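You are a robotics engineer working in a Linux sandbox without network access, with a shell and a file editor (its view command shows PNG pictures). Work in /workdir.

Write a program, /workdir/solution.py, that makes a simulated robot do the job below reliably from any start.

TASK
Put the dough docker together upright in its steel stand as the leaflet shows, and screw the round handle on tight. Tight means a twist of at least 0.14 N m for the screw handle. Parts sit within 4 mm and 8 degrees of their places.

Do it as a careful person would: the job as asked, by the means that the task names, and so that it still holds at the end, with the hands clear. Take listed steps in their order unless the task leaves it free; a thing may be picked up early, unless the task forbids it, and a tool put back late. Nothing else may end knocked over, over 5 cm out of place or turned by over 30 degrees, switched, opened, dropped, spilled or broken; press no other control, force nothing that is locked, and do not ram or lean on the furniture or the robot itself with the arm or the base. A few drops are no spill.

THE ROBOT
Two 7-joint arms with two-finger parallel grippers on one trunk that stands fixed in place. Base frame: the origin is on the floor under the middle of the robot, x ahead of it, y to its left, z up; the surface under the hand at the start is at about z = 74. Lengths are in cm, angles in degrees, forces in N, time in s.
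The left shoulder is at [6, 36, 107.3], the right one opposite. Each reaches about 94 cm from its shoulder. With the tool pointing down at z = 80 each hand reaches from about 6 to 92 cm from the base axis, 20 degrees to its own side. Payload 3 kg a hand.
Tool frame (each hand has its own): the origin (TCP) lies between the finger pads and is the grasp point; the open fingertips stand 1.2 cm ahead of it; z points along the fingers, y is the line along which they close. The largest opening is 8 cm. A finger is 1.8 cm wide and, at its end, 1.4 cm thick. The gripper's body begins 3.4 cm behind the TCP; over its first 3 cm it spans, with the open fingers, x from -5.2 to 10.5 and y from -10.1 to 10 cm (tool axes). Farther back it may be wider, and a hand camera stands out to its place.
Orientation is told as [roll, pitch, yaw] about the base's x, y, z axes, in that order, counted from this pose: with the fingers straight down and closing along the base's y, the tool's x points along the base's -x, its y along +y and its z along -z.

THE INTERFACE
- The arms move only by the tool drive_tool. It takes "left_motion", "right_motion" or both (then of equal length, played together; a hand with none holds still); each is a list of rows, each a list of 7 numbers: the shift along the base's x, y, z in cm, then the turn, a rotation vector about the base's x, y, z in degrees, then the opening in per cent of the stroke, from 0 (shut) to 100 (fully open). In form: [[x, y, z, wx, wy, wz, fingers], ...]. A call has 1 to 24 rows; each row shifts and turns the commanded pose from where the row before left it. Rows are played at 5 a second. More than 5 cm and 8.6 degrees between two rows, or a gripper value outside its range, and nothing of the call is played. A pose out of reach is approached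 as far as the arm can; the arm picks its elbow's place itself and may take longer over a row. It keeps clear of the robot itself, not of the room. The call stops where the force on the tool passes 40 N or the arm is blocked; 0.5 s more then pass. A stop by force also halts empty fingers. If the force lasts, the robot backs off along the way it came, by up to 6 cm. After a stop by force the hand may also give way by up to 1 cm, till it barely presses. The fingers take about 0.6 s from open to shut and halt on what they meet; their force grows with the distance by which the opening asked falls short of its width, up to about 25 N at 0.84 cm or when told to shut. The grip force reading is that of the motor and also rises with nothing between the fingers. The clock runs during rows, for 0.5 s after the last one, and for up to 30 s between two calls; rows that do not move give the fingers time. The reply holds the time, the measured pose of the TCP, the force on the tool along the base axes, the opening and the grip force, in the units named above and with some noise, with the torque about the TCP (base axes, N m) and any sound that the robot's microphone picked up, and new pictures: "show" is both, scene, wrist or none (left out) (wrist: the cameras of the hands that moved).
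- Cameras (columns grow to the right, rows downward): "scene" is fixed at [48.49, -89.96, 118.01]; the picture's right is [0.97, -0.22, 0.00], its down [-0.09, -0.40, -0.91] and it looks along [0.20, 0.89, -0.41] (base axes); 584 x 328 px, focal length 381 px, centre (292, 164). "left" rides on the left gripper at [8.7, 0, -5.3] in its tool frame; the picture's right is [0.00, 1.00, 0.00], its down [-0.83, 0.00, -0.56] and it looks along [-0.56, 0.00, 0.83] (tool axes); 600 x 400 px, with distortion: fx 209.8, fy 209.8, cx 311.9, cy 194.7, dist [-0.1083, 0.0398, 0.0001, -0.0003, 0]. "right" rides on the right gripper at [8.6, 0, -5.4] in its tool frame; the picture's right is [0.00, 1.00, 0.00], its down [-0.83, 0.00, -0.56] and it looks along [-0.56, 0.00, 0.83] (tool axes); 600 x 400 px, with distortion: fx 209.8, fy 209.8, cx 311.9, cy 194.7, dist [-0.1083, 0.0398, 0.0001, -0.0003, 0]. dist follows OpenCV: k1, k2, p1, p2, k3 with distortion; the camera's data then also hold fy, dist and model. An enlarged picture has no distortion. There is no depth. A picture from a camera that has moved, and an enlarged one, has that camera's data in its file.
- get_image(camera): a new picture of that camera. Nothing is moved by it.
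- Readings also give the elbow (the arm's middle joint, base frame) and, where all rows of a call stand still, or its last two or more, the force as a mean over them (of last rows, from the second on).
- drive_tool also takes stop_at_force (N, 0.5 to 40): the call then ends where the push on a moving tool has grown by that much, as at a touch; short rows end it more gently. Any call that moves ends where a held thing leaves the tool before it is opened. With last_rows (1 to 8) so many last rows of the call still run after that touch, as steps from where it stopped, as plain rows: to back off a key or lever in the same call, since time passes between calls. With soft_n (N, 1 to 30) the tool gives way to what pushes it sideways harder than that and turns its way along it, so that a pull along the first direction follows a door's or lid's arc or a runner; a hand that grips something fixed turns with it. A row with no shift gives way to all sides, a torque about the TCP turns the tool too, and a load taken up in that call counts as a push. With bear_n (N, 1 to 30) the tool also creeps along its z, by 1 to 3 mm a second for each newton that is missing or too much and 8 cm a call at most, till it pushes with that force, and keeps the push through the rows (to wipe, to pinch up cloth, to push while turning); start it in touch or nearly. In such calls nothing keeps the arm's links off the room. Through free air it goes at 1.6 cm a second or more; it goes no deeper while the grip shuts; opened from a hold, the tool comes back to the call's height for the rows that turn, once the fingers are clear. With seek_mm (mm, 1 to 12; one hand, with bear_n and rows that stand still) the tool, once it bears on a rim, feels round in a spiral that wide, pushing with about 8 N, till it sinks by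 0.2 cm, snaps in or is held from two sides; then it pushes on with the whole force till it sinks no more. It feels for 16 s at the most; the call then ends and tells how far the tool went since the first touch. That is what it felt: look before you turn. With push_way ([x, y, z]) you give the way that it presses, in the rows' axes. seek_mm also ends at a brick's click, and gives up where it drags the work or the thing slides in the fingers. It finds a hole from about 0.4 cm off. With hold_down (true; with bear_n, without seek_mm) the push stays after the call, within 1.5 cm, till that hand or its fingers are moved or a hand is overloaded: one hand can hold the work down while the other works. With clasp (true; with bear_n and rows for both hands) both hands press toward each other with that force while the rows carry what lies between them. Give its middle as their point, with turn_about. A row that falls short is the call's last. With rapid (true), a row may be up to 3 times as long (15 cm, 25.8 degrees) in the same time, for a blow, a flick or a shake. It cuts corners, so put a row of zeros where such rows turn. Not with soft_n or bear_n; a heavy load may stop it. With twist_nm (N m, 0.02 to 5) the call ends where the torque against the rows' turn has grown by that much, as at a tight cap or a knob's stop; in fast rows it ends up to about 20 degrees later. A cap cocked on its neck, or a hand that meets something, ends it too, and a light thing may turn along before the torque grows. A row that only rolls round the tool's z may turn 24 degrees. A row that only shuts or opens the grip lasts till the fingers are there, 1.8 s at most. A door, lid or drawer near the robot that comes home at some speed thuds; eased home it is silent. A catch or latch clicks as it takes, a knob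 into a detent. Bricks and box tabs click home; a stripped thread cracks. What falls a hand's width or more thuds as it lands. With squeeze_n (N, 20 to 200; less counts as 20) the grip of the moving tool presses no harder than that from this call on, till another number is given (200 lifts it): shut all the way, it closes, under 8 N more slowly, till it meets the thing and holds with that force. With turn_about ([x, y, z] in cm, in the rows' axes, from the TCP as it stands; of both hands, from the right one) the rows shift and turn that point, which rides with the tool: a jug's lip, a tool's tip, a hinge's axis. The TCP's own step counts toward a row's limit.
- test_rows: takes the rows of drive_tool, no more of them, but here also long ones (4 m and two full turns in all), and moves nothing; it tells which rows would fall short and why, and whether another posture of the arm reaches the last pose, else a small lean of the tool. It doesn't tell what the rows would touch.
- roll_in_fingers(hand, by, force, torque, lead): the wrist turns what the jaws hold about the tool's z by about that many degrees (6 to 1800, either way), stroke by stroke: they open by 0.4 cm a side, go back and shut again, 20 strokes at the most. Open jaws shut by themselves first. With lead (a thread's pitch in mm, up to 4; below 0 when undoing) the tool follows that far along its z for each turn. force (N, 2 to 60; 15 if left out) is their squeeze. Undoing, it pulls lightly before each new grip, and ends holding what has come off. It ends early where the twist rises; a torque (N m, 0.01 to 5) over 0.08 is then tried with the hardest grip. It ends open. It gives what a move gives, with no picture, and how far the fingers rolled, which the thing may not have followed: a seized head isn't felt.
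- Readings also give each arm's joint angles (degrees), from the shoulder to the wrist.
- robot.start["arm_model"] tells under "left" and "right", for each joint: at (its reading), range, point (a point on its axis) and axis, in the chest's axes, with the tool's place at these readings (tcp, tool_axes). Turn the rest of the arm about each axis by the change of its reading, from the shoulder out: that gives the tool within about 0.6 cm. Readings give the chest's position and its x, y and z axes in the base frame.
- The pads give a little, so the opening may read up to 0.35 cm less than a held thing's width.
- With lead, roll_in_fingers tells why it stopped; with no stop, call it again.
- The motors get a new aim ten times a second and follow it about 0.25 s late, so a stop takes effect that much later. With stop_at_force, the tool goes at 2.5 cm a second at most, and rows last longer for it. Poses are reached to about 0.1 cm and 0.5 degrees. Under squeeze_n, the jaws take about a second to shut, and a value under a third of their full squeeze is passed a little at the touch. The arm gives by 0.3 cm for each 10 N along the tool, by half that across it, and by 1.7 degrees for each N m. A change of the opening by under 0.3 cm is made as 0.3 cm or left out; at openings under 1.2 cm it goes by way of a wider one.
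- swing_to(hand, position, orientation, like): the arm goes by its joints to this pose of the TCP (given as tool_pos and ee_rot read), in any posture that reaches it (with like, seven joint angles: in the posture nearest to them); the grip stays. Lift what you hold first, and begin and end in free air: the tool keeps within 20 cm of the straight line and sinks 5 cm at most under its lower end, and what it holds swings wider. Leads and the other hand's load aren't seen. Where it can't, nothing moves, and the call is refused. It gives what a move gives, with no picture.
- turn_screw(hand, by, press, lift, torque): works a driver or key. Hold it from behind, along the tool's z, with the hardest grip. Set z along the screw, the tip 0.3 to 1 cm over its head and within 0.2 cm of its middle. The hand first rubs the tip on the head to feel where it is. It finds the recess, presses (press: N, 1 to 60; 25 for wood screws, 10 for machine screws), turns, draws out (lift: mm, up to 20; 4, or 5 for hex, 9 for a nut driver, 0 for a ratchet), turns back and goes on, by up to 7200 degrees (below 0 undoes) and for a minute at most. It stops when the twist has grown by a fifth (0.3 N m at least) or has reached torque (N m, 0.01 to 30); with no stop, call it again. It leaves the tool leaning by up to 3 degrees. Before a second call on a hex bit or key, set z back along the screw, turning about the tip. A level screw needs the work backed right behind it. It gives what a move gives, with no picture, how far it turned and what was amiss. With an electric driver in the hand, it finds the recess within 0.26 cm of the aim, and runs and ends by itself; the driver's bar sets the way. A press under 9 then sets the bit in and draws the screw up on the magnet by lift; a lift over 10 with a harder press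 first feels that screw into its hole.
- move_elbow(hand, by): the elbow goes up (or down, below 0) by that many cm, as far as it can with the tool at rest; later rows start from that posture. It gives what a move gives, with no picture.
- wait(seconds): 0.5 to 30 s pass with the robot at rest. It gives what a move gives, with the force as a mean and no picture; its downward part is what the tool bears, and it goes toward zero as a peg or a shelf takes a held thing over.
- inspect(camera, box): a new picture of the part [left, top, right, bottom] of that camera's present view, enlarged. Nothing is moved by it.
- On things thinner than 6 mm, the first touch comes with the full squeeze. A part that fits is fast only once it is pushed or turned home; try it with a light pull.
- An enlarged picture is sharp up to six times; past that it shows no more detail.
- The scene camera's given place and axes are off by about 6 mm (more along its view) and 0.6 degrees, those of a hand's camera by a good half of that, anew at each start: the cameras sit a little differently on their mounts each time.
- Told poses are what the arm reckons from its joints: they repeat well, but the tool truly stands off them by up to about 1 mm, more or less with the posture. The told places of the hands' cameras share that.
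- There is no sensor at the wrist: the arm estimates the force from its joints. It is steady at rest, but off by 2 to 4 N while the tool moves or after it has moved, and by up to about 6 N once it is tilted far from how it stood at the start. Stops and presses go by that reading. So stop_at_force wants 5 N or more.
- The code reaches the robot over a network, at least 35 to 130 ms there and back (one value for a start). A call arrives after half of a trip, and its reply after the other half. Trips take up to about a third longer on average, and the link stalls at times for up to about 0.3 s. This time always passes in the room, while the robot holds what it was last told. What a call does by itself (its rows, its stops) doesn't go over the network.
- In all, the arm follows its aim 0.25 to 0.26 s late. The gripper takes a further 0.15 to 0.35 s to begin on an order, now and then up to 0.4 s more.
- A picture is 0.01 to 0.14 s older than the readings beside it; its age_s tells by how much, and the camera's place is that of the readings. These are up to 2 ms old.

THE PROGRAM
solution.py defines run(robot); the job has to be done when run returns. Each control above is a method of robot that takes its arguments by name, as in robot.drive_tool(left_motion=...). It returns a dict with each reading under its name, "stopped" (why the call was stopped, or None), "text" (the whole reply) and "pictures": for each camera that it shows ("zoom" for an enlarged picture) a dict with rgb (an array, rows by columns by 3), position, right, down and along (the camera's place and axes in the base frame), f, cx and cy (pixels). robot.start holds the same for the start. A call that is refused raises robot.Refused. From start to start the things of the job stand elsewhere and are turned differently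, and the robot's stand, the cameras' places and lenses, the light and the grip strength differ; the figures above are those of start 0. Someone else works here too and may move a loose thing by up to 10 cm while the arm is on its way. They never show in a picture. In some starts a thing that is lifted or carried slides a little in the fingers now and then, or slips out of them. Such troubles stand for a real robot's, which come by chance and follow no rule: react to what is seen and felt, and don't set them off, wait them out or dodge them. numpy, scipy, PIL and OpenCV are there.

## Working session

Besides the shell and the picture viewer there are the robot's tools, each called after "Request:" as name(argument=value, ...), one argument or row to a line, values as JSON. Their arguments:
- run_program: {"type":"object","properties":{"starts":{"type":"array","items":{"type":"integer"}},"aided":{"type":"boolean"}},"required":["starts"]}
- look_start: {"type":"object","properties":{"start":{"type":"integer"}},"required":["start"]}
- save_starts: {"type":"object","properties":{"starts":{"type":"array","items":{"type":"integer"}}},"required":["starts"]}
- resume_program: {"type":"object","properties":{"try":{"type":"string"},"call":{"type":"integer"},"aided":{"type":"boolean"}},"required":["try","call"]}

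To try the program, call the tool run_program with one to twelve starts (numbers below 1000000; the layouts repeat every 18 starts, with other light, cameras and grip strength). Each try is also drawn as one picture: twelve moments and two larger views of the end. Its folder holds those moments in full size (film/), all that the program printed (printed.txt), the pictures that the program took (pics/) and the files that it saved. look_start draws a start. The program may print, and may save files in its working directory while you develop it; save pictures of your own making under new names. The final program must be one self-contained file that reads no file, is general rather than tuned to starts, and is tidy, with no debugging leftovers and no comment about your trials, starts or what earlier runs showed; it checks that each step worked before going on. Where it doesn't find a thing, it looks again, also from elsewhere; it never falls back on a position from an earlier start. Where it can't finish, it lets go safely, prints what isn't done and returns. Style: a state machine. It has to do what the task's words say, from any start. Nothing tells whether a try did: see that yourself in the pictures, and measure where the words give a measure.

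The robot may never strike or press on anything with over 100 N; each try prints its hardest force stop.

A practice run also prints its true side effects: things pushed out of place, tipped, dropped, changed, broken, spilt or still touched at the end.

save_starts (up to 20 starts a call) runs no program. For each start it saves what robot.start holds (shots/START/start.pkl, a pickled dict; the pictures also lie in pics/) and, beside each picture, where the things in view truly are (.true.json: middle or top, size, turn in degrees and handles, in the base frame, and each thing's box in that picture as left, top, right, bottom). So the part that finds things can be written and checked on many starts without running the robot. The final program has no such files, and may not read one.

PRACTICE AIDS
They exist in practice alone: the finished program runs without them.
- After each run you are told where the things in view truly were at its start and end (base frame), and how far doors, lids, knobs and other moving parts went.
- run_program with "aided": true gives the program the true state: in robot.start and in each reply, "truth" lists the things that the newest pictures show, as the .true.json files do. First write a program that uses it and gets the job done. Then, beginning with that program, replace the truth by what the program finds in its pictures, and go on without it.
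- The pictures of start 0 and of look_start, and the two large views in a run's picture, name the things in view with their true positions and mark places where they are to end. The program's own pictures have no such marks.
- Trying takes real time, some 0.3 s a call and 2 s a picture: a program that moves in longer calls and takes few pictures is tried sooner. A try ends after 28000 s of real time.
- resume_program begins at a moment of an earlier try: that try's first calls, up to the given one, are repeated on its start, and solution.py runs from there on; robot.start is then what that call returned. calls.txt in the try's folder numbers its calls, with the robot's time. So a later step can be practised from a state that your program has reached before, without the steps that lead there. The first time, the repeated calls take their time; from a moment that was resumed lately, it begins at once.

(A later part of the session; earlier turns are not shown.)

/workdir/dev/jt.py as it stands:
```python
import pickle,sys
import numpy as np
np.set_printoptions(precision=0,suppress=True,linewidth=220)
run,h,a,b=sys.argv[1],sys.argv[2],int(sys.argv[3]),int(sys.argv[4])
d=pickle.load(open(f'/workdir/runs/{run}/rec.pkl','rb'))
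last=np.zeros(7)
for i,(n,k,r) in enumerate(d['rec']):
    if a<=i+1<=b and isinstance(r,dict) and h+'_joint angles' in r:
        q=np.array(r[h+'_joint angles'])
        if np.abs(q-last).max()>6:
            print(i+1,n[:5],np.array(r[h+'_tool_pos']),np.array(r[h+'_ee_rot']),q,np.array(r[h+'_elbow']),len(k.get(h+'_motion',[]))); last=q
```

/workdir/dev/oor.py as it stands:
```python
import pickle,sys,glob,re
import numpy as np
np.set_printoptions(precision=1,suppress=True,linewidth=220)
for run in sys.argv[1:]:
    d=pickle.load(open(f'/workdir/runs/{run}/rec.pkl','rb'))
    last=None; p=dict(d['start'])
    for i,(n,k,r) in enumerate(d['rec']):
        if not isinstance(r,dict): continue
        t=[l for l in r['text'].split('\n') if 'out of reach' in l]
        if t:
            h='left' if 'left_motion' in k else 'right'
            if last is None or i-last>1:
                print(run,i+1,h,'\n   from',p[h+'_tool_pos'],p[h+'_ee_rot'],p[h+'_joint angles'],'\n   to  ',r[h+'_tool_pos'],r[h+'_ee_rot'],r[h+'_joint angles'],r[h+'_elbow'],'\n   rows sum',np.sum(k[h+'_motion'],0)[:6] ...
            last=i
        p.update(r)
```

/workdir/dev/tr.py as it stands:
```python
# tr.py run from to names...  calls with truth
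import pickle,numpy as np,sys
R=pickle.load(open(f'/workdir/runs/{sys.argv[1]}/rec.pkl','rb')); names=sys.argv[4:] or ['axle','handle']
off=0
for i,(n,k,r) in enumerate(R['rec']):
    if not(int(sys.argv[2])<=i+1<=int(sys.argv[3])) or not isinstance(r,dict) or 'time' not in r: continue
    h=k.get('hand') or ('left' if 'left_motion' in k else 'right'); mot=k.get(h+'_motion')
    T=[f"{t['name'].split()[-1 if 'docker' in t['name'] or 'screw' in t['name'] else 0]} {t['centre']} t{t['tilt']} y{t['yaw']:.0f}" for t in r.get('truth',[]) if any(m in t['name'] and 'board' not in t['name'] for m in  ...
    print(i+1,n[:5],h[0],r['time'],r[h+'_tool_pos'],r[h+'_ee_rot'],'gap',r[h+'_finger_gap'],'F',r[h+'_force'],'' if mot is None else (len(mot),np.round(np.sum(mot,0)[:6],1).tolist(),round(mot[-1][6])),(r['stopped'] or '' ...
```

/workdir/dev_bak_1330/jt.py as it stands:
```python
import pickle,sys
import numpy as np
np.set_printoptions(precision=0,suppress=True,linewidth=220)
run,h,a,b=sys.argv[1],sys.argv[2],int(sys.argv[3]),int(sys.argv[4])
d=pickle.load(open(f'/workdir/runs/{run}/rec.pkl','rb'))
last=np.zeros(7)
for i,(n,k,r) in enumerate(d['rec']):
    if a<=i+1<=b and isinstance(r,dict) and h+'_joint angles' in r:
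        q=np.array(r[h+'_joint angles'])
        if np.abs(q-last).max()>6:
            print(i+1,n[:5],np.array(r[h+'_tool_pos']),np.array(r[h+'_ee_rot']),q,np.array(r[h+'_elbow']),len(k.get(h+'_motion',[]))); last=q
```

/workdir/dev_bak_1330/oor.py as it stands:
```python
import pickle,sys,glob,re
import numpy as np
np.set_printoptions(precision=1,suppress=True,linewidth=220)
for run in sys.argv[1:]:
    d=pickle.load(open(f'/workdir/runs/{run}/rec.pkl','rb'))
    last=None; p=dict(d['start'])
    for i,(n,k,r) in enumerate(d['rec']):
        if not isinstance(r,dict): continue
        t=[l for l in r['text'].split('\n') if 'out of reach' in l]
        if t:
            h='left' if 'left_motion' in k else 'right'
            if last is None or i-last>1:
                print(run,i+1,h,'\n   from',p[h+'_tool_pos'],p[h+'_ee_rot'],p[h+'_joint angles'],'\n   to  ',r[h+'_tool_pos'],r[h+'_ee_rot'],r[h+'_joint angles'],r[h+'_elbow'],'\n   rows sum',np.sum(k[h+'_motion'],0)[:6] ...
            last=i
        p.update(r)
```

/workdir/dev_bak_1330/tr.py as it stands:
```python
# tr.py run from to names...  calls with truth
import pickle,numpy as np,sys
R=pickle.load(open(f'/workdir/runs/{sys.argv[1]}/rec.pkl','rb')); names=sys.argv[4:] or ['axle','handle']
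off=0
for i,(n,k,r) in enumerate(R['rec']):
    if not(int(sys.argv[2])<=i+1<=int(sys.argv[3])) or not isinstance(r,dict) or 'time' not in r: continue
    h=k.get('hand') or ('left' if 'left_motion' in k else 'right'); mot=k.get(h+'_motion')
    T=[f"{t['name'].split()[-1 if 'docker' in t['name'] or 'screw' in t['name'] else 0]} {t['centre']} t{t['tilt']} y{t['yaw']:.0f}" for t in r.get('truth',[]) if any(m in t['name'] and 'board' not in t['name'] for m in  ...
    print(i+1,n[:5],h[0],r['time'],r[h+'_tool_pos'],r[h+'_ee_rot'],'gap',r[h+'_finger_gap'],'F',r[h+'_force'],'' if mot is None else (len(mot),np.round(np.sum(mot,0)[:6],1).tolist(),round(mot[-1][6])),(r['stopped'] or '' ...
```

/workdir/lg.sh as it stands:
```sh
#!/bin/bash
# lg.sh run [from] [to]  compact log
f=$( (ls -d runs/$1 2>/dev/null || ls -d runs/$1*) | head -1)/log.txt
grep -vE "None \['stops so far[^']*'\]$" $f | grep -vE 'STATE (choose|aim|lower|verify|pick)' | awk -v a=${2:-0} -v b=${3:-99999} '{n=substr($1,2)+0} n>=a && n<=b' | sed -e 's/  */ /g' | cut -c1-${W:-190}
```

Request:
run_program(
  starts=[49,50,51,52,53,46],
  aided=true,
)

```text
start 49: the program ran to its end; ended at 388 s after 321 calls; force stops 0; side effects: none; picture: runs/020_start49/film.png
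truly, at the start (base frame, cm): docker axle middle [70.5, -17.0, 85.0], turned -90.0 degrees; guide wheel middle [57.3, -19.2, 75.7], turned 25.0 degrees; pin wheel middle [55.7, 18.2, 75.9], turned 98.0 degrees; spacer middle [63.6, -31.9, 75.7], turned 35.0 degrees; pin wheel middle [48.5, 35.4, 74.7], turned -145.0 degrees; spacer middle [64.8, -20.1, 75.7], turned 179.0 degrees; pin wheel middle [72.2, 27.0, 75.9], turned 8.0 degrees; spacer middle [71.6, -33.7, 75.0], turned 179.0 degrees; pin wheel middle [68.1, 36.6, 75.4], turned -158.0 degrees; guide wheel middle [51.3, -34.7, 75.1], turned 121.0 degrees; screw handle middle [66.4, -15.7, 76.4], turned -31.0 degrees; pin wheel board middle [62.1, 25.7, 75.0], turned -91.0 degrees; docker stand middle [64.5, 1.5, 76.6], turned -90.0 degrees; axle board middle [63.5, -22.5, 76.1], turned -90.0 degrees
truly, at the end (base frame, cm): docker axle middle [64.5, 1.5, 84.8], turned -90.0 degrees; guide wheel middle [64.5, 1.5, 83.1], turned 48.0 degrees; pin wheel middle [64.6, 1.6, 84.3], turned 91.0 degrees; spacer middle [64.6, 1.6, 87.9], turned 68.0 degrees; pin wheel middle [48.5, 35.4, 74.7], turned -145.0 degrees; spacer middle [64.5, 1.6, 85.5], turned 168.0 degrees; pin wheel middle [64.5, 1.6, 86.7], turned -30.0 degrees; spacer middle [71.6, -33.7, 75.0], turned 179.0 degrees; pin wheel middle [64.5, 1.6, 89.1], turned 60.0 degrees; guide wheel middle [51.3, -34.7, 75.1], turned 121.0 degrees; screw handle middle [66.4, -15.7, 76.4], turned -31.0 degrees; pin wheel board middle [62.1, 25.7, 75.0], turned -91.0 degrees; axle board middle [63.5, -22.5, 76.1], turned -90.0 degrees
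Setback: the axle slipped out of the fingers.
Step 1: the axle is in place.
Step 2: the guide wheel is in place.
Step 3: the pin wheel is in place.
Step 4: the spacer is in place.
Step 5: the pin wheel is in place.
Step 6: the spacer is in place.
Step 7: the pin wheel is in place.
Setback: the fingers closed to 0.0 cm on the spacer.
Setback: the right arm fell short of its pose.
Setback: the right arm fell short of its pose.
Setback: the right arm fell short of its pose.
Setback: the right arm fell short of its pose.
Setback: the right arm fell short of its pose.
Setback: the right arm fell short of its pose.
Setback: the right arm fell short of its pose.
Setback: the right arm fell short of its pose.
Setback: the right arm fell short of its pose.
Not done: spacer, pin wheel, guide wheel, handle.

start 50: the program ran to its end; ended at 907 s after 745 calls; force stops 0; side effects: none; picture: runs/020_start50/film.png
truly, at the start (base frame, cm): docker axle middle [73.8, -21.0, 85.0], turned -85.0 degrees; guide wheel middle [58.8, -17.2, 75.5], turned 175.0 degrees; pin wheel middle [59.8, 16.1, 75.9], turned -178.0 degrees; spacer middle [77.7, -35.2, 75.7], turned 47.0 degrees; pin wheel middle [52.8, 24.7, 74.7], turned 121.0 degrees; spacer middle [78.6, -27.1, 75.7], turned 139.0 degrees; pin wheel middle [70.2, 12.6, 75.9], turned 150.0 degrees; spacer middle [67.7, -33.6, 75.7], turned -134.0 degrees; pin wheel middle [75.8, 31.3, 75.5], turned 32.0 degrees; guide wheel middle [60.3, -36.3, 75.7], turned -106.0 degrees; screw handle middle [71.0, -26.6, 76.4], turned 91.0 degrees; axle board middle [67.3, -27.1, 76.1], turned -85.0 degrees; pin wheel board middle [68.5, 20.5, 75.0], turned -90.0 degrees; docker stand middle [69.5, -3.5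, 76.6], turned -90.0 degrees; docker leaflet middle [95.0, -3.5, 87.3], turned -90.0 degrees
truly, at the end (base frame, cm): docker axle middle [69.5, -3.5, 84.8], turned -90.0 degrees; guide wheel middle [69.5, -3.5, 83.1], turned 109.0 degrees; pin wheel middle [69.5, -3.5, 84.3], turned -176.0 degrees; spacer middle [69.5, -3.5, 90.3], turned 80.0 degrees; pin wheel middle [69.5, -3.5, 86.7], turned 180.0 degrees; spacer middle [69.6, -3.4, 85.5], turned 163.0 degrees; pin wheel middle [82.1, -0.2, 74.7], turned -176.0 degrees; spacer middle [69.5, -3.4, 87.9], turned -104.0 degrees; pin wheel middle [69.5, -3.5, 89.1], turned 60.0 degrees; guide wheel middle [60.3, -36.3, 75.7], turned -106.0 degrees; screw handle middle [71.0, -26.6, 76.4], turned 91.0 degrees; axle board middle [67.3, -27.1, 76.1], turned -85.0 degrees; pin wheel board middle [68.5, 20.5, 75.0], turned -90.0 degrees
Step 1: the axle is in place.
Step 2: the guide wheel is in place.
Setback: the pin wheel slipped out of the fingers.
Setback: the fingers closed to 3.6 cm on the pin wheel.
Setback: the fingers closed to 3.2 cm on the pin wheel.
Setback: the fingers closed to 3.2 cm on the pin wheel.
Step 3: the pin wheel is in place.
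Step 4: the spacer is in place.
Setback: the pin wheel slipped out of the fingers.
Step 5: the pin wheel is in place.
Setback: the spacer slipped out of the fingers.
Step 6: the spacer is in place.
Setback: the pin wheel slipped out of the fingers.
Step 7: the pin wheel is in place.
Step 8: the spacer is in place.
Setback: no pin wheel is in sight and within reach.
Setback: no pin wheel is in sight and within reach.
Setback: no pin wheel is in sight and within reach.
Setback: no pin wheel is in sight and within reach.
Setback: no pin wheel is in sight and within reach.
Setback: no pin wheel is in sight and within reach.
Setback: no pin wheel is in sight and within reach.
Setback: no pin wheel is in sight and within reach.
Setback: no pin wheel is in sight and within reach.
Setback: no pin wheel is in sight and within reach.
Not done: pin wheel, guide wheel, handle.

start 51: the program ran to its end; ended at 1402 s after 988 calls; force stops 0; side effects: none; picture: runs/020_start51/film.png
truly, at the start (base frame, cm): docker axle middle [70.5, -22.0, 85.0], turned -90.0 degrees; guide wheel middle [51.6, -19.1, 75.6], turned 50.0 degrees; pin wheel middle [59.6, 11.0, 75.9], turned -128.0 degrees; spacer middle [69.1, -34.9, 75.7], turned 78.0 degrees; pin wheel middle [48.3, 24.5, 74.7], turned 17.0 degrees; spacer middle [73.2, -39.0, 75.0], turned -3.0 degrees; pin wheel middle [73.6, 9.8, 75.6], turned -158.0 degrees; spacer middle [67.9, -26.5, 75.7], turned -101.0 degrees; pin wheel middle [71.0, 24.0, 75.9], turned -123.0 degrees; guide wheel middle [52.5, -33.7, 75.7], turned 45.0 degrees; screw handle middle [68.5, -12.0, 75.2], turned -91.0 degrees; pin wheel board middle [63.5, 20.5, 75.0], turned -90.0 degrees; axle board middle [63.5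, -27.5, 76.1], turned -90.0 degrees; docker stand middle [64.5, -3.5, 76.6], turned -90.0 degrees
truly, at the end (base frame, cm): docker axle middle [64.5, -3.5, 84.8], turned -90.0 degrees; guide wheel middle [64.5, -3.6, 83.1], turned 32.0 degrees; pin wheel middle [64.5, -3.5, 84.3], turned -180.0 degrees; spacer middle [68.4, -5.7, 76.6], turned 65.0 degrees; pin wheel middle [64.4, -3.5, 89.1], turned -30.0 degrees; spacer middle [64.4, -3.5, 87.9], turned -34.0 degrees; pin wheel middle [64.5, -3.5, 86.7], turned -175.0 degrees; spacer middle [64.4, -3.5, 85.5], turned 157.0 degrees; pin wheel middle [66.3, -0.3, 78.8], turned -49.0 degrees; guide wheel middle [52.5, -33.7, 75.7], turned 45.0 degrees; screw handle middle [68.5, -12.0, 75.2], turned -91.0 degrees; axle board middle [63.5, -27.5, 76.1], turned -90.0 degrees; pin wheel board middle [63.5, 20.5, 75.0], turned -90.0 degrees
Setback: the right arm was stopped: dropped.
Setback: the axle can't be made out in the fingers.
Setback: the axle can't be made out in the fingers.
Setback: there is no place to put the axle down.
Setback: the axle can't be made out in the fingers.
Setback: the axle can't be made out in the fingers.
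Setback: there is no place to put the axle down.
Setback: the axle can't be made out in the fingers.
Step 1: the axle is in place.
Setback: the guide wheel slipped out of the fingers.
Step 2: the guide wheel is in place.
Step 3: the pin wheel is in place.
Step 4: the spacer is in place.
Step 5: the pin wheel is in place.
Setback: the spacer slipped out of the fingers.
Step 6: the spacer is in place.
Setback: the pin wheel slipped out of the fingers.
Setback: not in sight: pin wheel.
Step 7: the pin wheel is in place.
Setback: no spacer is in sight and within reach.
Setback: not in sight: pin wheel.
Setback: no spacer is in sight and within reach.
Setback: no spacer is in sight and within reach.
Setback: no spacer is in sight and within reach.
Setback: no spacer is in sight and within reach.
Setback: no spacer is in sight and within reach.
Setback: no spacer is in sight and within reach.
Setback: no spacer is in sight and within reach.
Setback: no spacer is in sight and within reach.
Not done: spacer, pin wheel, guide wheel, handle.

start 52: the program ran to its end; ended at 526 s after 490 calls; force stops 0; side effects: none; picture: runs/020_start52/film.png
truly, at the start (base frame, cm): docker axle middle [70.5, -27.0, 85.0], turned -90.0 degrees; guide wheel middle [51.2, -30.9, 75.4], turned -125.0 degrees; pin wheel middle [57.0, 12.6, 75.9], turned -93.0 degrees; spacer middle [76.2, -22.8, 75.0], turned 96.0 degrees; pin wheel middle [49.4, 23.9, 74.7], turned 81.0 degrees; spacer middle [60.6, -43.3, 75.1], turned 9.0 degrees; pin wheel middle [73.2, 16.4, 75.9], turned 91.0 degrees; spacer middle [65.2, -40.7, 75.7], turned -79.0 degrees; pin wheel middle [67.5, 23.7, 75.9], turned 83.0 degrees; guide wheel middle [51.4, -42.5, 75.5], turned 175.0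 degrees; screw handle middle [72.9, -33.0, 76.4], turned -101.0 degrees; docker stand middle [64.5, -8.5, 76.6], turned -90.0 degrees; axle board middle [63.5, -32.5, 76.1], turned -90.0 degrees; pin wheel board middle [64.8, 15.1, 75.0], turned -90.0 degrees; docker leaflet middle [90.0, -8.5, 87.3], turned -90.0 degrees
truly, at the end (base frame, cm): docker axle middle [57.6, -0.3, 83.8], turned -91.0 degrees; guide wheel middle [51.2, -30.9, 75.4], turned -125.0 degrees; pin wheel middle [57.0, 12.6, 75.9], turned -93.0 degrees; spacer middle [76.2, -22.8, 75.0], turned 96.0 degrees; pin wheel middle [49.4, 23.9, 74.7], turned 81.0 degrees; spacer middle [60.6, -43.3, 75.1], turned 9.0 degrees; pin wheel middle [73.2, 16.4, 75.9], turned 91.0 degrees; spacer middle [65.2, -40.7, 75.7], turned -79.0 degrees; pin wheel middle [67.5, 23.7, 75.9], turned 83.0 degrees; guide wheel middle [51.4, -42.5, 75.5], turned 175.0 degrees; screw handle middle [72.9, -33.0, 76.4], turned -101.0 degrees; axle board middle [63.5, -32.5, 76.1], turned -90.0 degrees; pin wheel board middle [64.8, 15.1, 75.0], turned -90.0 degrees; sprinkles middle [43.5, 69.5, 77.3], turned 0.0 degrees; docker stand middle [64.5, -8.5, 76.6], turned -90.0 degrees
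Setback: the axle slipped out of the fingers.
Setback: not in sight: axle.
Setback: no axle is in sight and within reach.
Setback: no axle is in sight and within reach.
Setback: no axle is in sight and within reach.
Setback: no axle is in sight and within reach.
Setback: no axle is in sight and within reach.
Setback: no axle is in sight and within reach.
Setback: no axle is in sight and within reach.
Setback: no axle is in sight and within reach.
Not done: axle, guide wheel, pin wheel, spacer, pin wheel, spacer, pin wheel, spacer, pin wheel, guide wheel, handle.

start 53: the program ran to its end; ended at 722 s after 475 calls; force stops 0; side effects: none; picture: runs/020_start53/film.png
truly, at the start (base frame, cm): docker axle middle [70.2, -11.6, 85.0], turned -90.0 degrees; guide wheel middle [52.2, -11.9, 75.7], turned -94.0 degrees; pin wheel middle [52.7, 27.7, 75.1], turned -105.0 degrees; spacer middle [64.7, -28.3, 74.5], turned 179.0 degrees; pin wheel middle [55.5, 35.7, 75.9], turned 106.0 degrees; spacer middle [71.5, -26.9, 75.7], turned 89.0 degrees; pin wheel middle [71.9, 23.9, 75.9], turned -155.0 degrees; spacer middle [66.7, -24.1, 75.7], turned 86.0 degrees; pin wheel middle [66.0, 38.5, 75.9], turned 102.0 degrees; guide wheel middle [58.7, -31.9, 74.5], turned -174.0 degrees; screw handle middle [73.9, -20.8, 76.4], turned -7.0 degrees; axle board middle [63.1, -17.1, 76.1], turned -90.0 degrees; docker stand middle [64.5, 6.5, 76.6], turned -90.0 degrees; pin wheel board middle [64.7, 32.2, 75.0], turned -90.0 degrees
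truly, at the end (base frame, cm): docker axle middle [64.5, 6.5, 84.8], turned -90.0 degrees; guide wheel middle [64.5, 6.5, 83.1], turned -81.0 degrees; pin wheel middle [64.5, 6.5, 86.7], turned 90.0 degrees; spacer middle [64.5, 6.5, 90.2], turned 126.0 degrees; pin wheel middle [64.5, 6.5, 89.0], turned 90.0 degrees; spacer middle [64.6, 6.5, 87.9], turned 40.0 degrees; pin wheel middle [64.5, 6.5, 84.3], turned -151.0 degrees; spacer middle [64.5, 6.6, 85.5], turned 69.0 degrees; pin wheel middle [64.5, 6.5, 91.4], turned 90.0 degrees; guide wheel middle [64.5, 6.5, 92.6], turned -144.0 degrees; screw handle middle [64.5, 6.5, 96.8], turned 111.0 degrees; pin wheel board middle [64.7, 32.2, 75.0], turned -90.0 degrees; axle board middle [63.1, -17.1, 76.1], turned -90.0 degrees
Step 1: the axle is in place.
Step 2: the guide wheel is in place.
Step 3: the pin wheel is in place.
Step 4: the spacer is in place.
Setback: the pin wheel slipped out of the fingers.
Setback: the pin wheel is not in its place.
Step 5: the pin wheel is in place.
Step 6: the spacer is in place.
Step 7: the pin wheel is in place.
Step 8: the spacer is in place.
Step 9: the pin wheel is in place.
Setback: the guide wheel is not where it was.
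Step 10: the guide wheel is in place.
Step 11: the handle is in place.
Done: the docker is together and its handle is tight.

start 46: the program ran to its end; ended at 1118 s after 698 calls; force stops 0; side effects: none; picture: runs/020_start46/film.png
truly, at the start (base frame, cm): docker axle middle [70.5, -27.0, 85.0], turned -90.0 degrees; guide wheel middle [54.6, -22.8, 75.7], turned -108.0 degrees; pin wheel middle [58.3, 6.3, 75.9], turned 11.0 degrees; spacer middle [55.5, -30.2, 75.7], turned -121.0 degrees; pin wheel middle [55.0, 27.0, 75.1], turned -32.0 degrees; spacer middle [75.8, -39.4, 75.1], turned -145.0 degrees; pin wheel middle [69.0, 7.2, 75.9], turned 154.0 degrees; spacer middle [74.9, -32.6, 75.7], turned 10.0 degrees; pin wheel middle [68.5, 22.6, 75.9], turned -128.0 degrees; guide wheel middle [43.0, -40.2, 74.5], turned 147.0 degrees; screw handle middle [63.1, -40.7, 76.4], turned 53.0 degrees; axle board middle [63.5, -32.5, 76.1], turned -90.0 degrees; docker stand middle [64.5, -8.5, 76.6], turned -90.0 degrees; pin wheel board middle [63.5, 15.5, 75.0], turned -90.0 degrees
truly, at the end (base frame, cm): docker axle middle [64.5, -8.5, 84.8], turned -90.0 degrees; guide wheel middle [64.6, -8.5, 83.1], turned -27.0 degrees; pin wheel middle [64.6, -8.5, 84.3], turned -27.0 degrees; spacer middle [64.6, -8.5, 85.5], turned 95.0 degrees; pin wheel middle [64.6, -8.5, 91.4], turned -179.0 degrees; spacer middle [64.6, -8.5, 90.2], turned -64.0 degrees; pin wheel middle [64.6, -8.5, 86.7], turned 151.0 degrees; spacer middle [64.6, -8.5, 87.9], turned 33.0 degrees; pin wheel middle [64.6, -8.5, 89.0], turned 123.0 degrees; guide wheel middle [64.6, -8.5, 92.6], turned 113.0 degrees; screw handle middle [64.5, -8.5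, 96.8], turned -95.0 degrees; axle board middle [63.5, -32.5, 76.1], turned -90.0 degrees; pin wheel board middle [63.5, 15.5, 75.0], turned -90.0 degrees; sprinkles middle [43.5, 69.5, 77.3], turned 0.0 degrees; docker stand middle [64.5, -8.5, 76.6], turned -90.0 degrees
Step 1: the axle is in place.
Setback: the guide wheel slipped out of the fingers.
Step 2: the guide wheel is in place.
Setback: the pin wheel slipped out of the fingers.
Step 3: the pin wheel is in place.
Setback: the spacer slipped out of the fingers.
Step 4: the spacer is in place.
Setback: the pin wheel is not where it was.
Step 5: the pin wheel is in place.
Step 6: the spacer is in place.
Setback: the pin wheel slipped out of the fingers.
Step 7: the pin wheel is in place.
Setback: the spacer caught 1.3 cm down its way.
Step 8: the spacer is in place.
Setback: the pin wheel slipped out of the fingers.
Step 9: the pin wheel is in place.
Setback: the guide wheel slipped out of the fingers.
Step 10: the guide wheel is in place.
Step 11: the handle is in place.
Done: the docker is together and its handle is tight.
```

```bash
cd /workdir; W=330 ./lg.sh 020_start49 270 300 | head -24; python3 dev/tr.py 020_start49 274 290 spacer | cut -c1-330; python3 dev/oor.py 020_start49 | head -12
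```

```text
[270 t339] drive_tool right {} pos [71.42, -33.97, 79.52] [5.6, -29.5, -103.2] F [1.0, -1.2, -0.5] T [0.29, 0.02, 0.0] gap 1.0 | None ['right hand out of reach, approached as far as the arm can: row 1 (row 1: joint 7 at its end (1 is at the shoulder); short by 0.8 cm and 5.0 degrees)']
[271 t340] drive_tool right {} pos [71.42, -33.98, 79.52] [5.6, -29.5, -103.2] F [0.9, -1.2, -0.5] T [0.3, 0.0, 0.0] gap 1.0 | None ['right hand out of reach, approached as far as the arm can: row 1 (row 1: joint 7 at its end (1 is at the shoulder); short by 0.8 cm and 5.0 degrees)']
[271 t340] SETBACK the right arm fell short of its pose
[271 t340] STATE recover 7
[273 t342] drive_tool right {} pos [71.37, -33.97, 80.5] [5.6, -29.5, -103.2] F [1.1, -1.6, -1.0] T [0.31, 0.0, -0.02] gap 2.0 | None ['right hand out of reach, approached as far as the arm can: row 1 (row 1: joint 7 at its end (1 is at the shoulder); short by 1.6 cm and 0.0 degrees)']
[274 t343] drive_tool right {} pos [71.35, -33.95, 81.02] [6.2, -29.7, -103.5] F [1.3, -1.8, -0.6] T [0.42, -0.02, -0.1] gap 2.0 | None ['right hand out of reach, approached as far as the arm can: row 1 (row 1: joint 7 at its end (1 is at the shoulder); short by 1.5 cm and 0.0 degrees)']
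[275 t344] drive_tool right {} pos [71.34, -33.94, 81.43] [6.1, -29.7, -103.4] F [1.1, -1.4, -1.1] T [0.38, 0.04, -0.18] gap 2.0 | None ['right hand out of reach, approached as far as the arm can: row 1 (row 1: joint 7 at its end (1 is at the shoulder); short by 1.4 cm and 0.0 degrees)']
[276 t344] drive_tool right {} pos [71.38, -34.11, 81.84] [6.1, -29.7, -104.0] F [0.7, -1.8, -1.1] T [0.42, 0.07, -0.16] gap 2.0 | None ['right hand out of reach, approached as far as the arm can: row 1 (row 1: joint 7 at its end (1 is at the shoulder); short by 1.1 cm and 0.0 degrees)']
[276 t344] SETBACK the right arm fell short of its pose
[276 t344] STATE recover 7
[278 t346] drive_tool right {} pos [71.37, -34.07, 82.67] [6.3, -29.4, -104.0] F [0.3, -1.7, -0.9] T [0.34, 0.1, 0.06] gap 3.0 | None ['right hand out of reach, approached as far as the arm can: row 1 (row 1: joint 7 at its end (1 is at the shoulder); short by 1.7 cm and 0.0 degrees)']
[279 t347] drive_tool right {} pos [71.31, -34.04, 83.24] [6.3, -29.4, -104.0] F [-0.2, -2.1, -1.1] T [0.43, 0.03, 0.0] gap 3.0 | None ['right hand out of reach, approached as far as the arm can: row 1 (row 1: joint 7 at its end (1 is at the shoulder); short by 1.6 cm and 0.0 degrees)']
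[280 t348] drive_tool right {} pos [71.3, -34.17, 83.67] [6.7, -29.5, -104.6] F [0.1, -1.8, -1.3] T [0.47, 0.02, -0.08] gap 3.0 | None ['right hand out of reach, approached as far as the arm can: row 1 (row 1: joint 7 at its end (1 is at the shoulder); short by 1.3 cm and 0.0 degrees)']
[281 t349] drive_tool right {} pos [71.3, -34.16, 83.97] [6.7, -29.6, -104.6] F [0.3, -1.3, -0.8] T [0.41, 0.01, -0.09] gap 3.0 | None ['right hand out of reach, approached as far as the arm can: row 1 (row 1: joint 7 at its end (1 is at the shoulder); short by 1.3 cm and 0.0 degrees)']
[281 t349] SETBACK the right arm fell short of its pose
[281 t349] STATE recover 7
[283 t351] drive_tool right {} pos [71.34, -34.17, 84.61] [6.8, -29.6, -105.1] F [0.4, -1.6, -1.4] T [0.23, 0.04, -0.13] gap 4.0 | None ['right hand out of reach, approached as far as the arm can: row 1 (row 1: joint 7 at its end (1 is at the shoulder); short by 1.9 cm and 0.0 degrees)']
[284 t352] drive_tool right {} pos [71.28, -34.24, 85.0] [6.8, -29.5, -105.0] F [0.3, -1.8, -1.3] T [0.28, 0.11, -0.07] gap 4.0 | None ['right hand out of reach, approached as far as the arm can: row 1 (row 1: joint 7 at its end (1 is at the shoulder); short by 1.7 cm and 0.0 degrees)']
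[285 t352] drive_tool right {} pos [71.35, -34.25, 85.53] [6.8, -29.6, -105.1] F [0.0, -1.6, -1.4] T [0.17, 0.06, -0.17] gap 4.0 | None ['right hand out of reach, approached as far as the arm can: row 1 (row 1: joint 7 at its end (1 is at the shoulder); short by 1.6 cm and 0.0 degrees)']
[286 t353] drive_tool right {} pos [71.39, -34.4, 85.96] [7.4, -29.4, -105.8] F [0.2, -1.5, -1.1] T [0.25, 0.06, -0.15] gap 4.0 | None ['right hand out of reach, approached as far as the arm can: row 1 (row 1: joint 7 at its end (1 is at the shoulder); short by 1.2 cm and 0.0 degrees)']
[286 t353] SETBACK the right arm fell short of its pose
[286 t353] STATE recover 7
[288 t355] drive_tool right {} pos [71.31, -34.46, 86.6] [7.3, -29.3, -105.7] F [-0.2, -1.2, -1.2] T [0.23, 0.14, 0.03] gap 5.0 | None ['right hand out of reach, approached as far as the arm can: row 1 (row 1: joint 7 at its end (1 is at the shoulder); short by 1.9 cm and 0.0 degrees)']
[289 t356] drive_tool right {} pos [71.39, -34.53, 87.21] [7.3, -29.4, -105.7] F [-0.3, -1.0, -1.5] T [0.08, 0.07, -0.01] gap 5.0 | None ['right hand out of reach, approached as far as the arm can: row 1 (row 1: joint 7 at its end (1 is at the shoulder); short by 1.6 cm and 0.0 degrees)']
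274 drive r 342.9 [71.35, -33.95, 81.02] [6.2, -29.7, -103.5] gap 2.0 F [1.3, -1.8, -0.6] (3, [0.0, -0.0, 4.0, 0.0, 0.0, 0.0], 25)   | spacer [64.6, 1.6, 87.9] t0 y68 ; spacer [64.5, 1.6, 85.5] t0 y168 ; spacer [71.6, -33.7, 75.0] t90 y179
275 drive r 343.6 [71.34, -33.94, 81.43] [6.1, -29.7, -103.4] gap 2.0 F [1.1, -1.4, -1.1] (3, [0.1, -0.0, 3.5, 0.3, 0.5, 0.0], 25)   | spacer [64.6, 1.6, 87.9] t0 y68 ; spacer [64.5, 1.6, 85.5] t0 y168 ; spacer [71.6, -33.7, 75.0] t90 y179
276 drive r 344.4 [71.38, -34.11, 81.84] [6.1, -29.7, -104.0] gap 2.0 F [0.7, -1.8, -1.1] (3, [0.1, -0.0, 3.1, 0.3, 0.4, -0.0], 25)   | spacer [64.6, 1.6, 87.9] t0 y68 ; spacer [64.5, 1.6, 85.5] t0 y168 ; spacer [71.6, -33.7, 75.0] t90 y179
277 drive r 345.6 [71.37, -34.08, 81.85] [6.3, -29.4, -104.0] gap 3.0 F [1.0, -1.8, -0.7] (1, [0.0, 0.0, 0.0, 0.0, 0.0, 0.0], 38)   | spacer [64.6, 1.6, 87.9] t0 y68 ; spacer [64.5, 1.6, 85.5] t0 y168 ; spacer [71.6, -33.7, 75.0] t90 y179
278 drive r 346.4 [71.37, -34.07, 82.67] [6.3, -29.4, -104.0] gap 3.0 F [0.3, -1.7, -0.9] (3, [0.0, 0.0, 5.0, 0.0, 0.0, 0.0], 38)   | spacer [64.6, 1.6, 87.9] t0 y68 ; spacer [64.5, 1.6, 85.5] t0 y168 ; spacer [71.6, -33.7, 75.0] t90 y179
279 drive r 347.2 [71.31, -34.04, 83.24] [6.3, -29.4, -104.0] gap 3.0 F [-0.2, -2.1, -1.1] (3, [0.0, -0.0, 4.2, -0.2, 0.2, -0.1], 38)   | spacer [64.6, 1.6, 87.9] t0 y68 ; spacer [64.5, 1.6, 85.5] t0 y168 ; spacer [71.6, -33.7, 75.0] t90 y179
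280 drive r 347.9 [71.3, -34.17, 83.67] [6.7, -29.5, -104.6] gap 3.0 F [0.1, -1.8, -1.3] (3, [0.1, -0.1, 3.6, -0.2, 0.2, -0.1], 38)   | spacer [64.6, 1.6, 87.9] t0 y68 ; spacer [64.5, 1.6, 85.5] t0 y168 ; spacer [71.6, -33.7, 75.0] t90 y179
281 drive r 348.7 [71.3, -34.16, 83.97] [6.7, -29.6, -104.6] gap 3.0 F [0.3, -1.3, -0.8] (3, [0.1, 0.1, 3.2, -0.1, 0.6, 0.3], 38)   | spacer [64.6, 1.6, 87.9] t0 y68 ; spacer [64.5, 1.6, 85.5] t0 y168 ; spacer [71.6, -33.7, 75.0] t90 y179
282 drive r 349.9 [71.31, -34.16, 83.98] [6.7, -29.5, -104.5] gap 4.0 F [0.3, -1.6, -0.9] (1, [0.0, 0.0, 0.0, 0.0, 0.0, 0.0], 50)   | spacer [64.6, 1.6, 87.9] t0 y68 ; spacer [64.5, 1.6, 85.5] t0 y168 ; spacer [71.6, -33.7, 75.0] t90 y179
283 drive r 350.7 [71.34, -34.17, 84.61] [6.8, -29.6, -105.1] gap 4.0 F [0.4, -1.6, -1.4] (3, [0.0, 0.0, 5.0, 0.0, 0.0, 0.0], 50)   | spacer [64.6, 1.6, 87.9] t0 y68 ; spacer [64.5, 1.6, 85.5] t0 y168 ; spacer [71.6, -33.7, 75.0] t90 y179
284 drive r 351.5 [71.28, -34.24, 85.0] [6.8, -29.5, -105.0] gap 4.0 F [0.3, -1.8, -1.3] (3, [-0.0, 0.0, 4.4, 0.0, 0.1, 0.5], 50)   | spacer [64.6, 1.6, 87.9] t0 y68 ; spacer [64.5, 1.6, 85.5] t0 y168 ; spacer [71.6, -33.7, 75.0] t90 y179
285 drive r 352.3 [71.35, -34.25, 85.53] [6.8, -29.6, -105.1] gap 4.0 F [0.0, -1.6, -1.4] (3, [0.0, 0.1, 4.0, -0.1, 0.1, 0.4], 50)   | spacer [64.6, 1.6, 87.9] t0 y68 ; spacer [64.5, 1.6, 85.5] t0 y168 ; spacer [71.6, -33.7, 75.0] t90 y179
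286 drive r 353.0 [71.39, -34.4, 85.96] [7.4, -29.4, -105.8] gap 4.0 F [0.2, -1.5, -1.1] (3, [-0.0, 0.1, 3.4, 0.0, 0.1, 0.5], 50)   | spacer [64.6, 1.6, 87.9] t0 y68 ; spacer [64.5, 1.6, 85.5] t0 y168 ; spacer [71.6, -33.7, 75.0] t90 y179
287 drive r 354.2 [71.38, -34.39, 85.97] [7.3, -29.4, -105.7] gap 5.0 F [0.1, -1.4, -1.2] (1, [0.0, 0.0, 0.0, 0.0, 0.0, 0.0], 62)   | spacer [64.6, 1.6, 87.9] t0 y68 ; spacer [64.5, 1.6, 85.5] t0 y168 ; spacer [71.6, -33.7, 75.0] t90 y179
288 drive r 355.0 [71.31, -34.46, 86.6] [7.3, -29.3, -105.7] gap 5.0 F [-0.2, -1.2, -1.2] (3, [0.0, 0.0, 5.0, 0.0, 0.0, 0.0], 62)   | spacer [64.6, 1.6, 87.9] t0 y68 ; spacer [64.5, 1.6, 85.5] t0 y168 ; spacer [71.6, -33.7, 75.0] t90 y179
289 drive r 355.8 [71.39, -34.53, 87.21] [7.3, -29.4, -105.7] gap 5.0 F [-0.3, -1.0, -1.5] (3, [0.1, 0.1, 4.4, -0.1, -0.1, -0.1], 62)   | spacer [64.6, 1.6, 87.9] t0 y68 ; spacer [64.5, 1.6, 85.5] t0 y168 ; spacer [71.6, -33.7, 75.0] t90 y179
290 drive r 356.6 [71.33, -34.61, 87.86] [8.1, -29.0, -106.6] gap 5.0 F [0.4, -0.4, -1.6] (3, [0.0, 0.1, 3.8, -0.0, -0.1, -0.1], 62)   | spacer [64.6, 1.6, 87.9] t0 y68 ; spacer [64.5, 1.6, 85.5] t0 y168 ; spacer [71.6, -33.7, 75.0] t90 y179Traceback (most recent call last):
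  File "/workdir/dev/oor.py", line 13, in <module>
    print(run,i+1,h,'\n   from',p[h+'_tool_pos'],p[h+'_ee_rot'],p[h+'_joint angles'],'\n   to  ',r[h+'_tool_pos'],r[h+'_ee_rot'],r[h+'_joint angles'],r[h+'_elbow'],'\n   rows sum',np.sum(k[h+'_motion'],0)[:6],len(k[h+'_motion']),'\n   ',t[0][55:480])
                                                                                                                                                                                           ~^^^^^^^^^^^^^
KeyError: 'right_motion'
```

```bash
cd /workdir && sed -i "s/        if t:/        if t and n=='drive_tool':/" dev/oor.py; W=260 ./lg.sh 020_start49 250 269; python3 dev/jt.py 020_start49 right 225 300
```

```text
[257 t318] fit#42 pin wheel [256] [64.52 1.61 89.14] axis [-0. 0. 1.] tilt 0.3 yaw 0.0 score 0.51 (0.1s)
[257 t318] plan spacer right [ 71.71 -33.68 76.19 0. -29.43 90.7 ] held [0.55 0. 0.98] tau 60 gap 4.0 cost 6.2 without [] (1.5s)
[260 t326] fit#43 spacer [79, 81, 259] [ 71.57 -33.73 75.02] axis [0.02 1. 0. ] tilt 89.8 yaw 8.8 score 0.69 (0.1s)
[261 t331] drive_tool right {} pos [71.71, -33.8, 79.06] [4.4, -29.6, -104.5] F [1.2, -0.6, -0.7] T [0.12, 0.1, 0.03] gap 4.0 | None ['right hand out of reach, approached as far as the arm can: row 21 (row 21: joint 7 at its end (1 is at the shoulder); short b
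[262 t332] drive_tool right {} pos [71.72, -33.89, 79.05] [4.3, -29.7, -104.5] F [1.2, -1.3, -1.2] T [0.19, 0.13, -0.04] gap 4.0 | None ['right hand out of reach, approached as far as the arm can: row 1 (row 1: joint 7 at its end (1 is at the shoulder); short 
[263 t333] drive_tool right {} pos [71.71, -33.88, 79.03] [4.3, -29.7, -104.5] F [1.1, -1.2, -1.2] T [0.19, 0.14, -0.04] gap 4.0 | None ['right hand out of reach, approached as far as the arm can: row 1 (row 1: joint 7 at its end (1 is at the shoulder); short 
[264 t334] drive_tool right {} pos [71.71, -33.89, 79.04] [4.3, -29.7, -104.5] F [1.1, -1.3, -1.3] T [0.18, 0.11, -0.05] gap 4.0 | None ['right hand out of reach, approached as far as the arm can: row 1 (row 1: joint 7 at its end (1 is at the shoulder); short 
[265 t334] drive_tool right {'stop_at_force': 10} pos [71.38, -33.96, 78.42] [5.6, -29.6, -103.2] F [0.8, -1.0, -1.0] T [0.25, -0.01, 0.02] gap 4.0 | None ['right hand out of reach, approached as far as the arm can: row 1 (row 1: joint 7 at its end (1 is at th
[266 t336] SETBACK the fingers closed to 0.0 cm on the spacer
[266 t336] STATE recover 7
[268 t337] drive_tool right {} pos [71.41, -33.98, 79.51] [5.6, -29.5, -103.2] F [0.8, -1.1, -0.4] T [0.26, 0.03, 0.01] gap 1.0 | None ['right hand out of reach, approached as far as the arm can: row 1 (row 1: joint 7 at its end (1 is at the shoulder); short b
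[269 t338] drive_tool right {} pos [71.42, -33.97, 79.52] [5.6, -29.5, -103.2] F [0.9, -1.2, -0.5] T [0.31, 0.01, 0.01] gap 1.0 | None ['right hand out of reach, approached as far as the arm can: row 1 (row 1: joint 7 at its end (1 is at the shoulder); short b
225 move_ [65.  2. 99.] [ 1. -0. 35.] [22. 31. 13. 88. -6. 62.  2.] [ 27. -26. 130.] 0
230 drive [65.  1. 92.] [ 1. -0. 34.] [22. 36. 12. 91. -7. 54.  2.] [ 28. -25. 128.] 3
234 drive [ 42. -36. 102.] [ 0. -0.  0.] [  2. -30.  -2. 156.  -1.  54.   0.] [ -3. -37. 139.] 11
259 drive [ 72. -34.  81.] [ -0. -30.  91.] [  -3.   43.   -0.   97.   40.   50. -123.] [ 34. -38. 125.] 14
261 drive [ 72. -34.  79.] [   4.  -30. -104.] [ -36.   71.   63.   89.  -88.   88. -209.] [ 36. -48. 114.] 23
265 drive [ 71. -34.  78.] [   6.  -30. -103.] [ -39.   75.   67.   91.  -94.   91. -209.] [ 35. -50. 112.] 3
274 drive [ 71. -34.  81.] [   6.  -30. -104.] [ -38.   69.   65.   93.  -89.   88. -209.] [ 35. -49. 115.] 3
288 drive [ 71. -34.  87.] [   7.  -29. -106.] [ -42.   68.   72.   94.  -88.   94. -209.] [ 34. -51. 117.] 3
```

```bash
cd /workdir && W=200 ./lg.sh 020_start50 110 290 | grep -vE "fit#.*score 0.[0-3]|views|fixtures|move_elbow|swing_to|STATE" | head -50; cat dev/t10.py; ls runs/020_start50 | tail -22 | tr '\n' ' '
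```

```text
[117 t131] inhand#17 guide wheel [116] [-0.29 0.03 1.05] moved [0.04 0.03 0.12] [0.11 0. 1.12] scores [0.86 0.86 0.17 0.1 ] gap 5.01
[117 t131] mouth#18 [113, 115] [69.53 -3.41 94.6 ] axis [ 0. -0. 1.] tilt 0.1 yaw -0.1 score 0.62
[126 t141] fit#19 guide wheel [125] [69.48 -3.38 83.1 ] axis [-0. -0. 1.] tilt 0.2 yaw 0.9 score 0.84 (0.0s)
[126 t141] plan pin wheel left [70.31 12.64 76.78 -0.35 -0.75 14.51] held [ 0.01 -0. 0.85] tau 0 gap 7.2 cost 3.3 without [] (0.3s)
[130 t148] fit#20 pin wheel [46, 48, 129] [70.21 12.67 75.93] axis [-0.01 -0. 1. ] tilt 0.7 yaw -0.5 score 0.76 (0.1s)
[138 t160] drive_tool left {} pos [72.18, 1.2, 96.55] [0.6, -0.1, -30.2] F [-1.8, 1.0, 0.1] T [-0.02, -0.05, -0.1] gap 6.27 | None ['heard: thud']
[138 t160] DROPPED pin wheel ('disc', 5.184515115669021) [ 72.18 1.2 96.55 0.6 -0.1 -30.2 ]
[139 t162] SETBACK the pin wheel slipped out of the fingers
[160 t184] loose guide wheel [ 60.24 -36.22]; pin wheel [59.87 16. ]; pin wheel [52.93 24.66]; pin wheel [75.92 31.44]; spacer [ 67.73 -33.46]; spacer [ 77.75 -35.12]; spacer [ 78.65 -27.01]; handle [
[165 t192] fit#21 pin wheel [162, 164] [82.52 1.03 74.88] axis [-0.01 0.01 1. ] tilt 0.9 yaw 24.3 score 0.83 (0.4s)
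[165 t192] fit#22 pin wheel [162, 164] [82.54 1. 74.73] axis [-0.01 0.01 1. ] tilt 0.9 yaw 24.4 score 0.80 (0.0s)
[165 t192] plan pin wheel left [ 82.54 1. 75.85 0.31 25.84 -200.49] held [-0.49 0. 1.01] tau 25 gap 5.9 cost 16.9 without [] (0.1s)
[169 t201] fit#23 pin wheel [162, 164, 168] [82.47 0.99 74.73] axis [-0.01 0.01 1. ] tilt 0.5 yaw 24.4 score 0.80 (0.1s)
[174 t207] SETBACK the fingers closed to 3.6 cm on the pin wheel
[195 t233] loose guide wheel [ 60.24 -36.22]; pin wheel [59.87 16. ]; pin wheel [52.93 24.66]; pin wheel [75.92 31.44]; spacer [ 67.73 -33.46]; spacer [ 77.75 -35.12]; spacer [ 78.65 -27.01]; handle [
[202 t243] fit#25 pin wheel [199, 201] [82.33 0.8 74.91] axis [-0.01 0.01 1. ] tilt 0.8 yaw 22.0 score 0.82 (0.4s)
[202 t243] plan pin wheel left [ 82.37 0.75 75.84 0.33 25.87 -202.81] held [-0.49 0. 1.01] tau 25 gap 5.9 cost 19.3 without [] (0.2s)
[206 t252] fit#26 pin wheel [199, 201, 205] [82.31 0.78 74.74] axis [-0.01 0.01 1. ] tilt 0.6 yaw 22.1 score 0.80 (0.1s)
[211 t258] SETBACK the fingers closed to 3.2 cm on the pin wheel
[241 t296] loose guide wheel [ 60.24 -36.22]; pin wheel [59.87 16. ]; pin wheel [52.93 24.66]; pin wheel [75.92 31.44]; spacer [ 67.73 -33.46]; spacer [ 77.75 -35.12]; spacer [ 78.65 -27.01]; handle [
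[247 t305] fit#27 pin wheel [244, 246] [82.37 0.52 74.89] axis [-0.01 0.01 1. ] tilt 0.9 yaw 26.3 score 0.82 (0.4s)
[247 t305] plan pin wheel left [ 82.39 0.49 75.85 0.3 25.85 -198.41] held [-0.49 0. 1.01] tau 25 gap 5.9 cost 16.7 without [] (0.2s)
[251 t314] fit#28 pin wheel [244, 246, 250] [82.33 0.49 74.73] axis [-0.01 0.01 1. ] tilt 0.6 yaw 26.4 score 0.81 (0.1s)
[254 t318] SETBACK the fingers closed to 3.2 cm on the pin wheel
[276 t346] loose guide wheel [ 60.24 -36.22]; pin wheel [59.87 16. ]; pin wheel [52.93 24.66]; pin wheel [75.92 31.44]; spacer [ 67.73 -33.46]; spacer [ 77.75 -35.12]; spacer [ 78.65 -27.01]; handle [
[282 t354] fit#29 pin wheel [278, 281] [82. -0.18 74.84] axis [-0. -0. 1.] tilt 0.2 yaw 3.6 score 0.84 (0.4s)
[282 t354] plan pin wheel None without [] (0.2s)
[282 t354] plan pin wheel right [59.87 16. 76.78 -0.37 -0.74 16.72] held [0.01 0. 0.85] tau 0 gap 7.2 cost 3.5 without [] (0.4s)
[285 t360] fit#30 pin wheel [50, 52, 284] [59.77 16.04 75.93] axis [-0.01 0. 1. ] tilt 0.7 yaw 1.7 score 0.70 (0.1s)
exec(open('/workdir/dev/t9.py').read().split('\nif __name__')[0])
CASES=[(11,'spa',83,-21),(12,'spa',85,-9)]
def ballname(b,nf):
    b-=nf
    return 'finger' if b<0 else 'palm' if b<33 else 'box' if b<41 else 'cam' if b<44 else 'flange' if b<46 else 'knob' if b<48 else 'wrist'
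def setup(L,x,y):
    j=ck(LAY[L]+'/ck_9999.pkl'); s=j.scene; part=min(s.loose,key=lambda p:apart(p.middle,(x,y)))
    s.loose=[part]; full(s,5); return j,s,part
if __name__=='__main__':
  for L,_,x,y in CASES:
    j,s,part=setup(L,x,y); kind,place=part.kind, s.settle(part,part.views)[0]; part.place=place
    b=s.boards[0].place
    print('L',L,kind.name,place[:3,3],'axis',place[:3,2],'in board',carry(inverse(b),place[:3,3]),'leaflet',s.leaflet.place[:3,3],heading(s.leaflet.place[:,1])-90)
    print([[len(s.grasps(a,part,c)) for a in s.arms] for c in (False,True)],desc(s,part))
    for arm in s.arms:
        azimuth, tilt, grip, lift,slide = block(np.arange(0,360,7.5), range(-140, 141, 5), kind.grips, (.7,.85,1,1.12,1.3,1.5),(0,-.5,.5)).T
        if place[2,2]<.99: azimuth += heading(place[2, :3])
        axes = place[:3, :3] @ turn(np.outer(azimuth, Z)) @ turn(np.outer(tilt, Y)) @ TOOL_DOWN
        upward = unit(Z - axes[:, 2, 1:2] * axes[..., 1]); off=lift[:, None] * upward+slide[:,None]*axes[...,0]
        tools = frame(carry(place, np.outer(grip, Z)) + off, axes)
        lean, roll = np.degrees(np.arccos(np.clip(-axes[:, 2, 2], -1, 1))), np.degrees(np.arcsin(np.abs(axes[:, 2, 1])))
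        on_pad = (np.abs((off * axes[..., 0]).sum(1)) < 0.67) & (-(off*axes[...,2]).sum(1)<1.15)
        keep = np.flatnonzero(on_pad & (lean < 58) & (roll < 34))
        options = pose_of(tools[keep]) + np.multiply.outer([-360, 0, 360], [0, 0, 0, 0, 0, 1])[:, None]
        strain = np.maximum(*[arm.strain(shifted(options, Z * up).reshape(-1, 6)) for up in (0, 5)]).reshape(3, -1)
        ok=np.isfinite(strain.min(0)); poses=options[strain.argmin(0),np.arange(len(keep))][ok]
        if not ok.any(): continue
        fb=finger_balls(kind.width,kind.width+.5); body=arm.body(poses,fb); body[:,len(fb):,3]-=.35
        D={'table':body[...,2]-TABLE-body[...,3]}
        for k,t in enumerate(s.fixtures+s.loose):
            if t is not part: D[f'{k}{t.kind.name}']=t.distance(body[...,:3])-body[...,3]
        names=list(D); A=np.array([D[n] for n in names]); room=A.min((0,2))
        for i in np.argsort(-room)[:4]:
            k=keep[ok][i]; R=A[:,i].min(1); o=np.argsort(R)[:3]
            print('  ',arm.side,poses[i].round(1),f'slide {slide[k]} lift {lift[k]} room {room[i]:.2f}',[(names[a],ballname(A[a,i].argmin(),len(fb)),round(R[a],2)) for a in o], 'stretch',arm.posture(poses[i:i+1])[3].round(1))
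ck_0461.pkl ck_0487.pkl ck_0493.pkl ck_0508.pkl ck_0516.pkl ck_0530.pkl ck_0550.pkl ck_0578.pkl ck_0600.pkl ck_0628.pkl ck_0647.pkl ck_0675.pkl ck_0696.pkl ck_0724.pkl ck_0743.pkl film film.png log.txt pics printed.txt rec.pkl solution.py 
```

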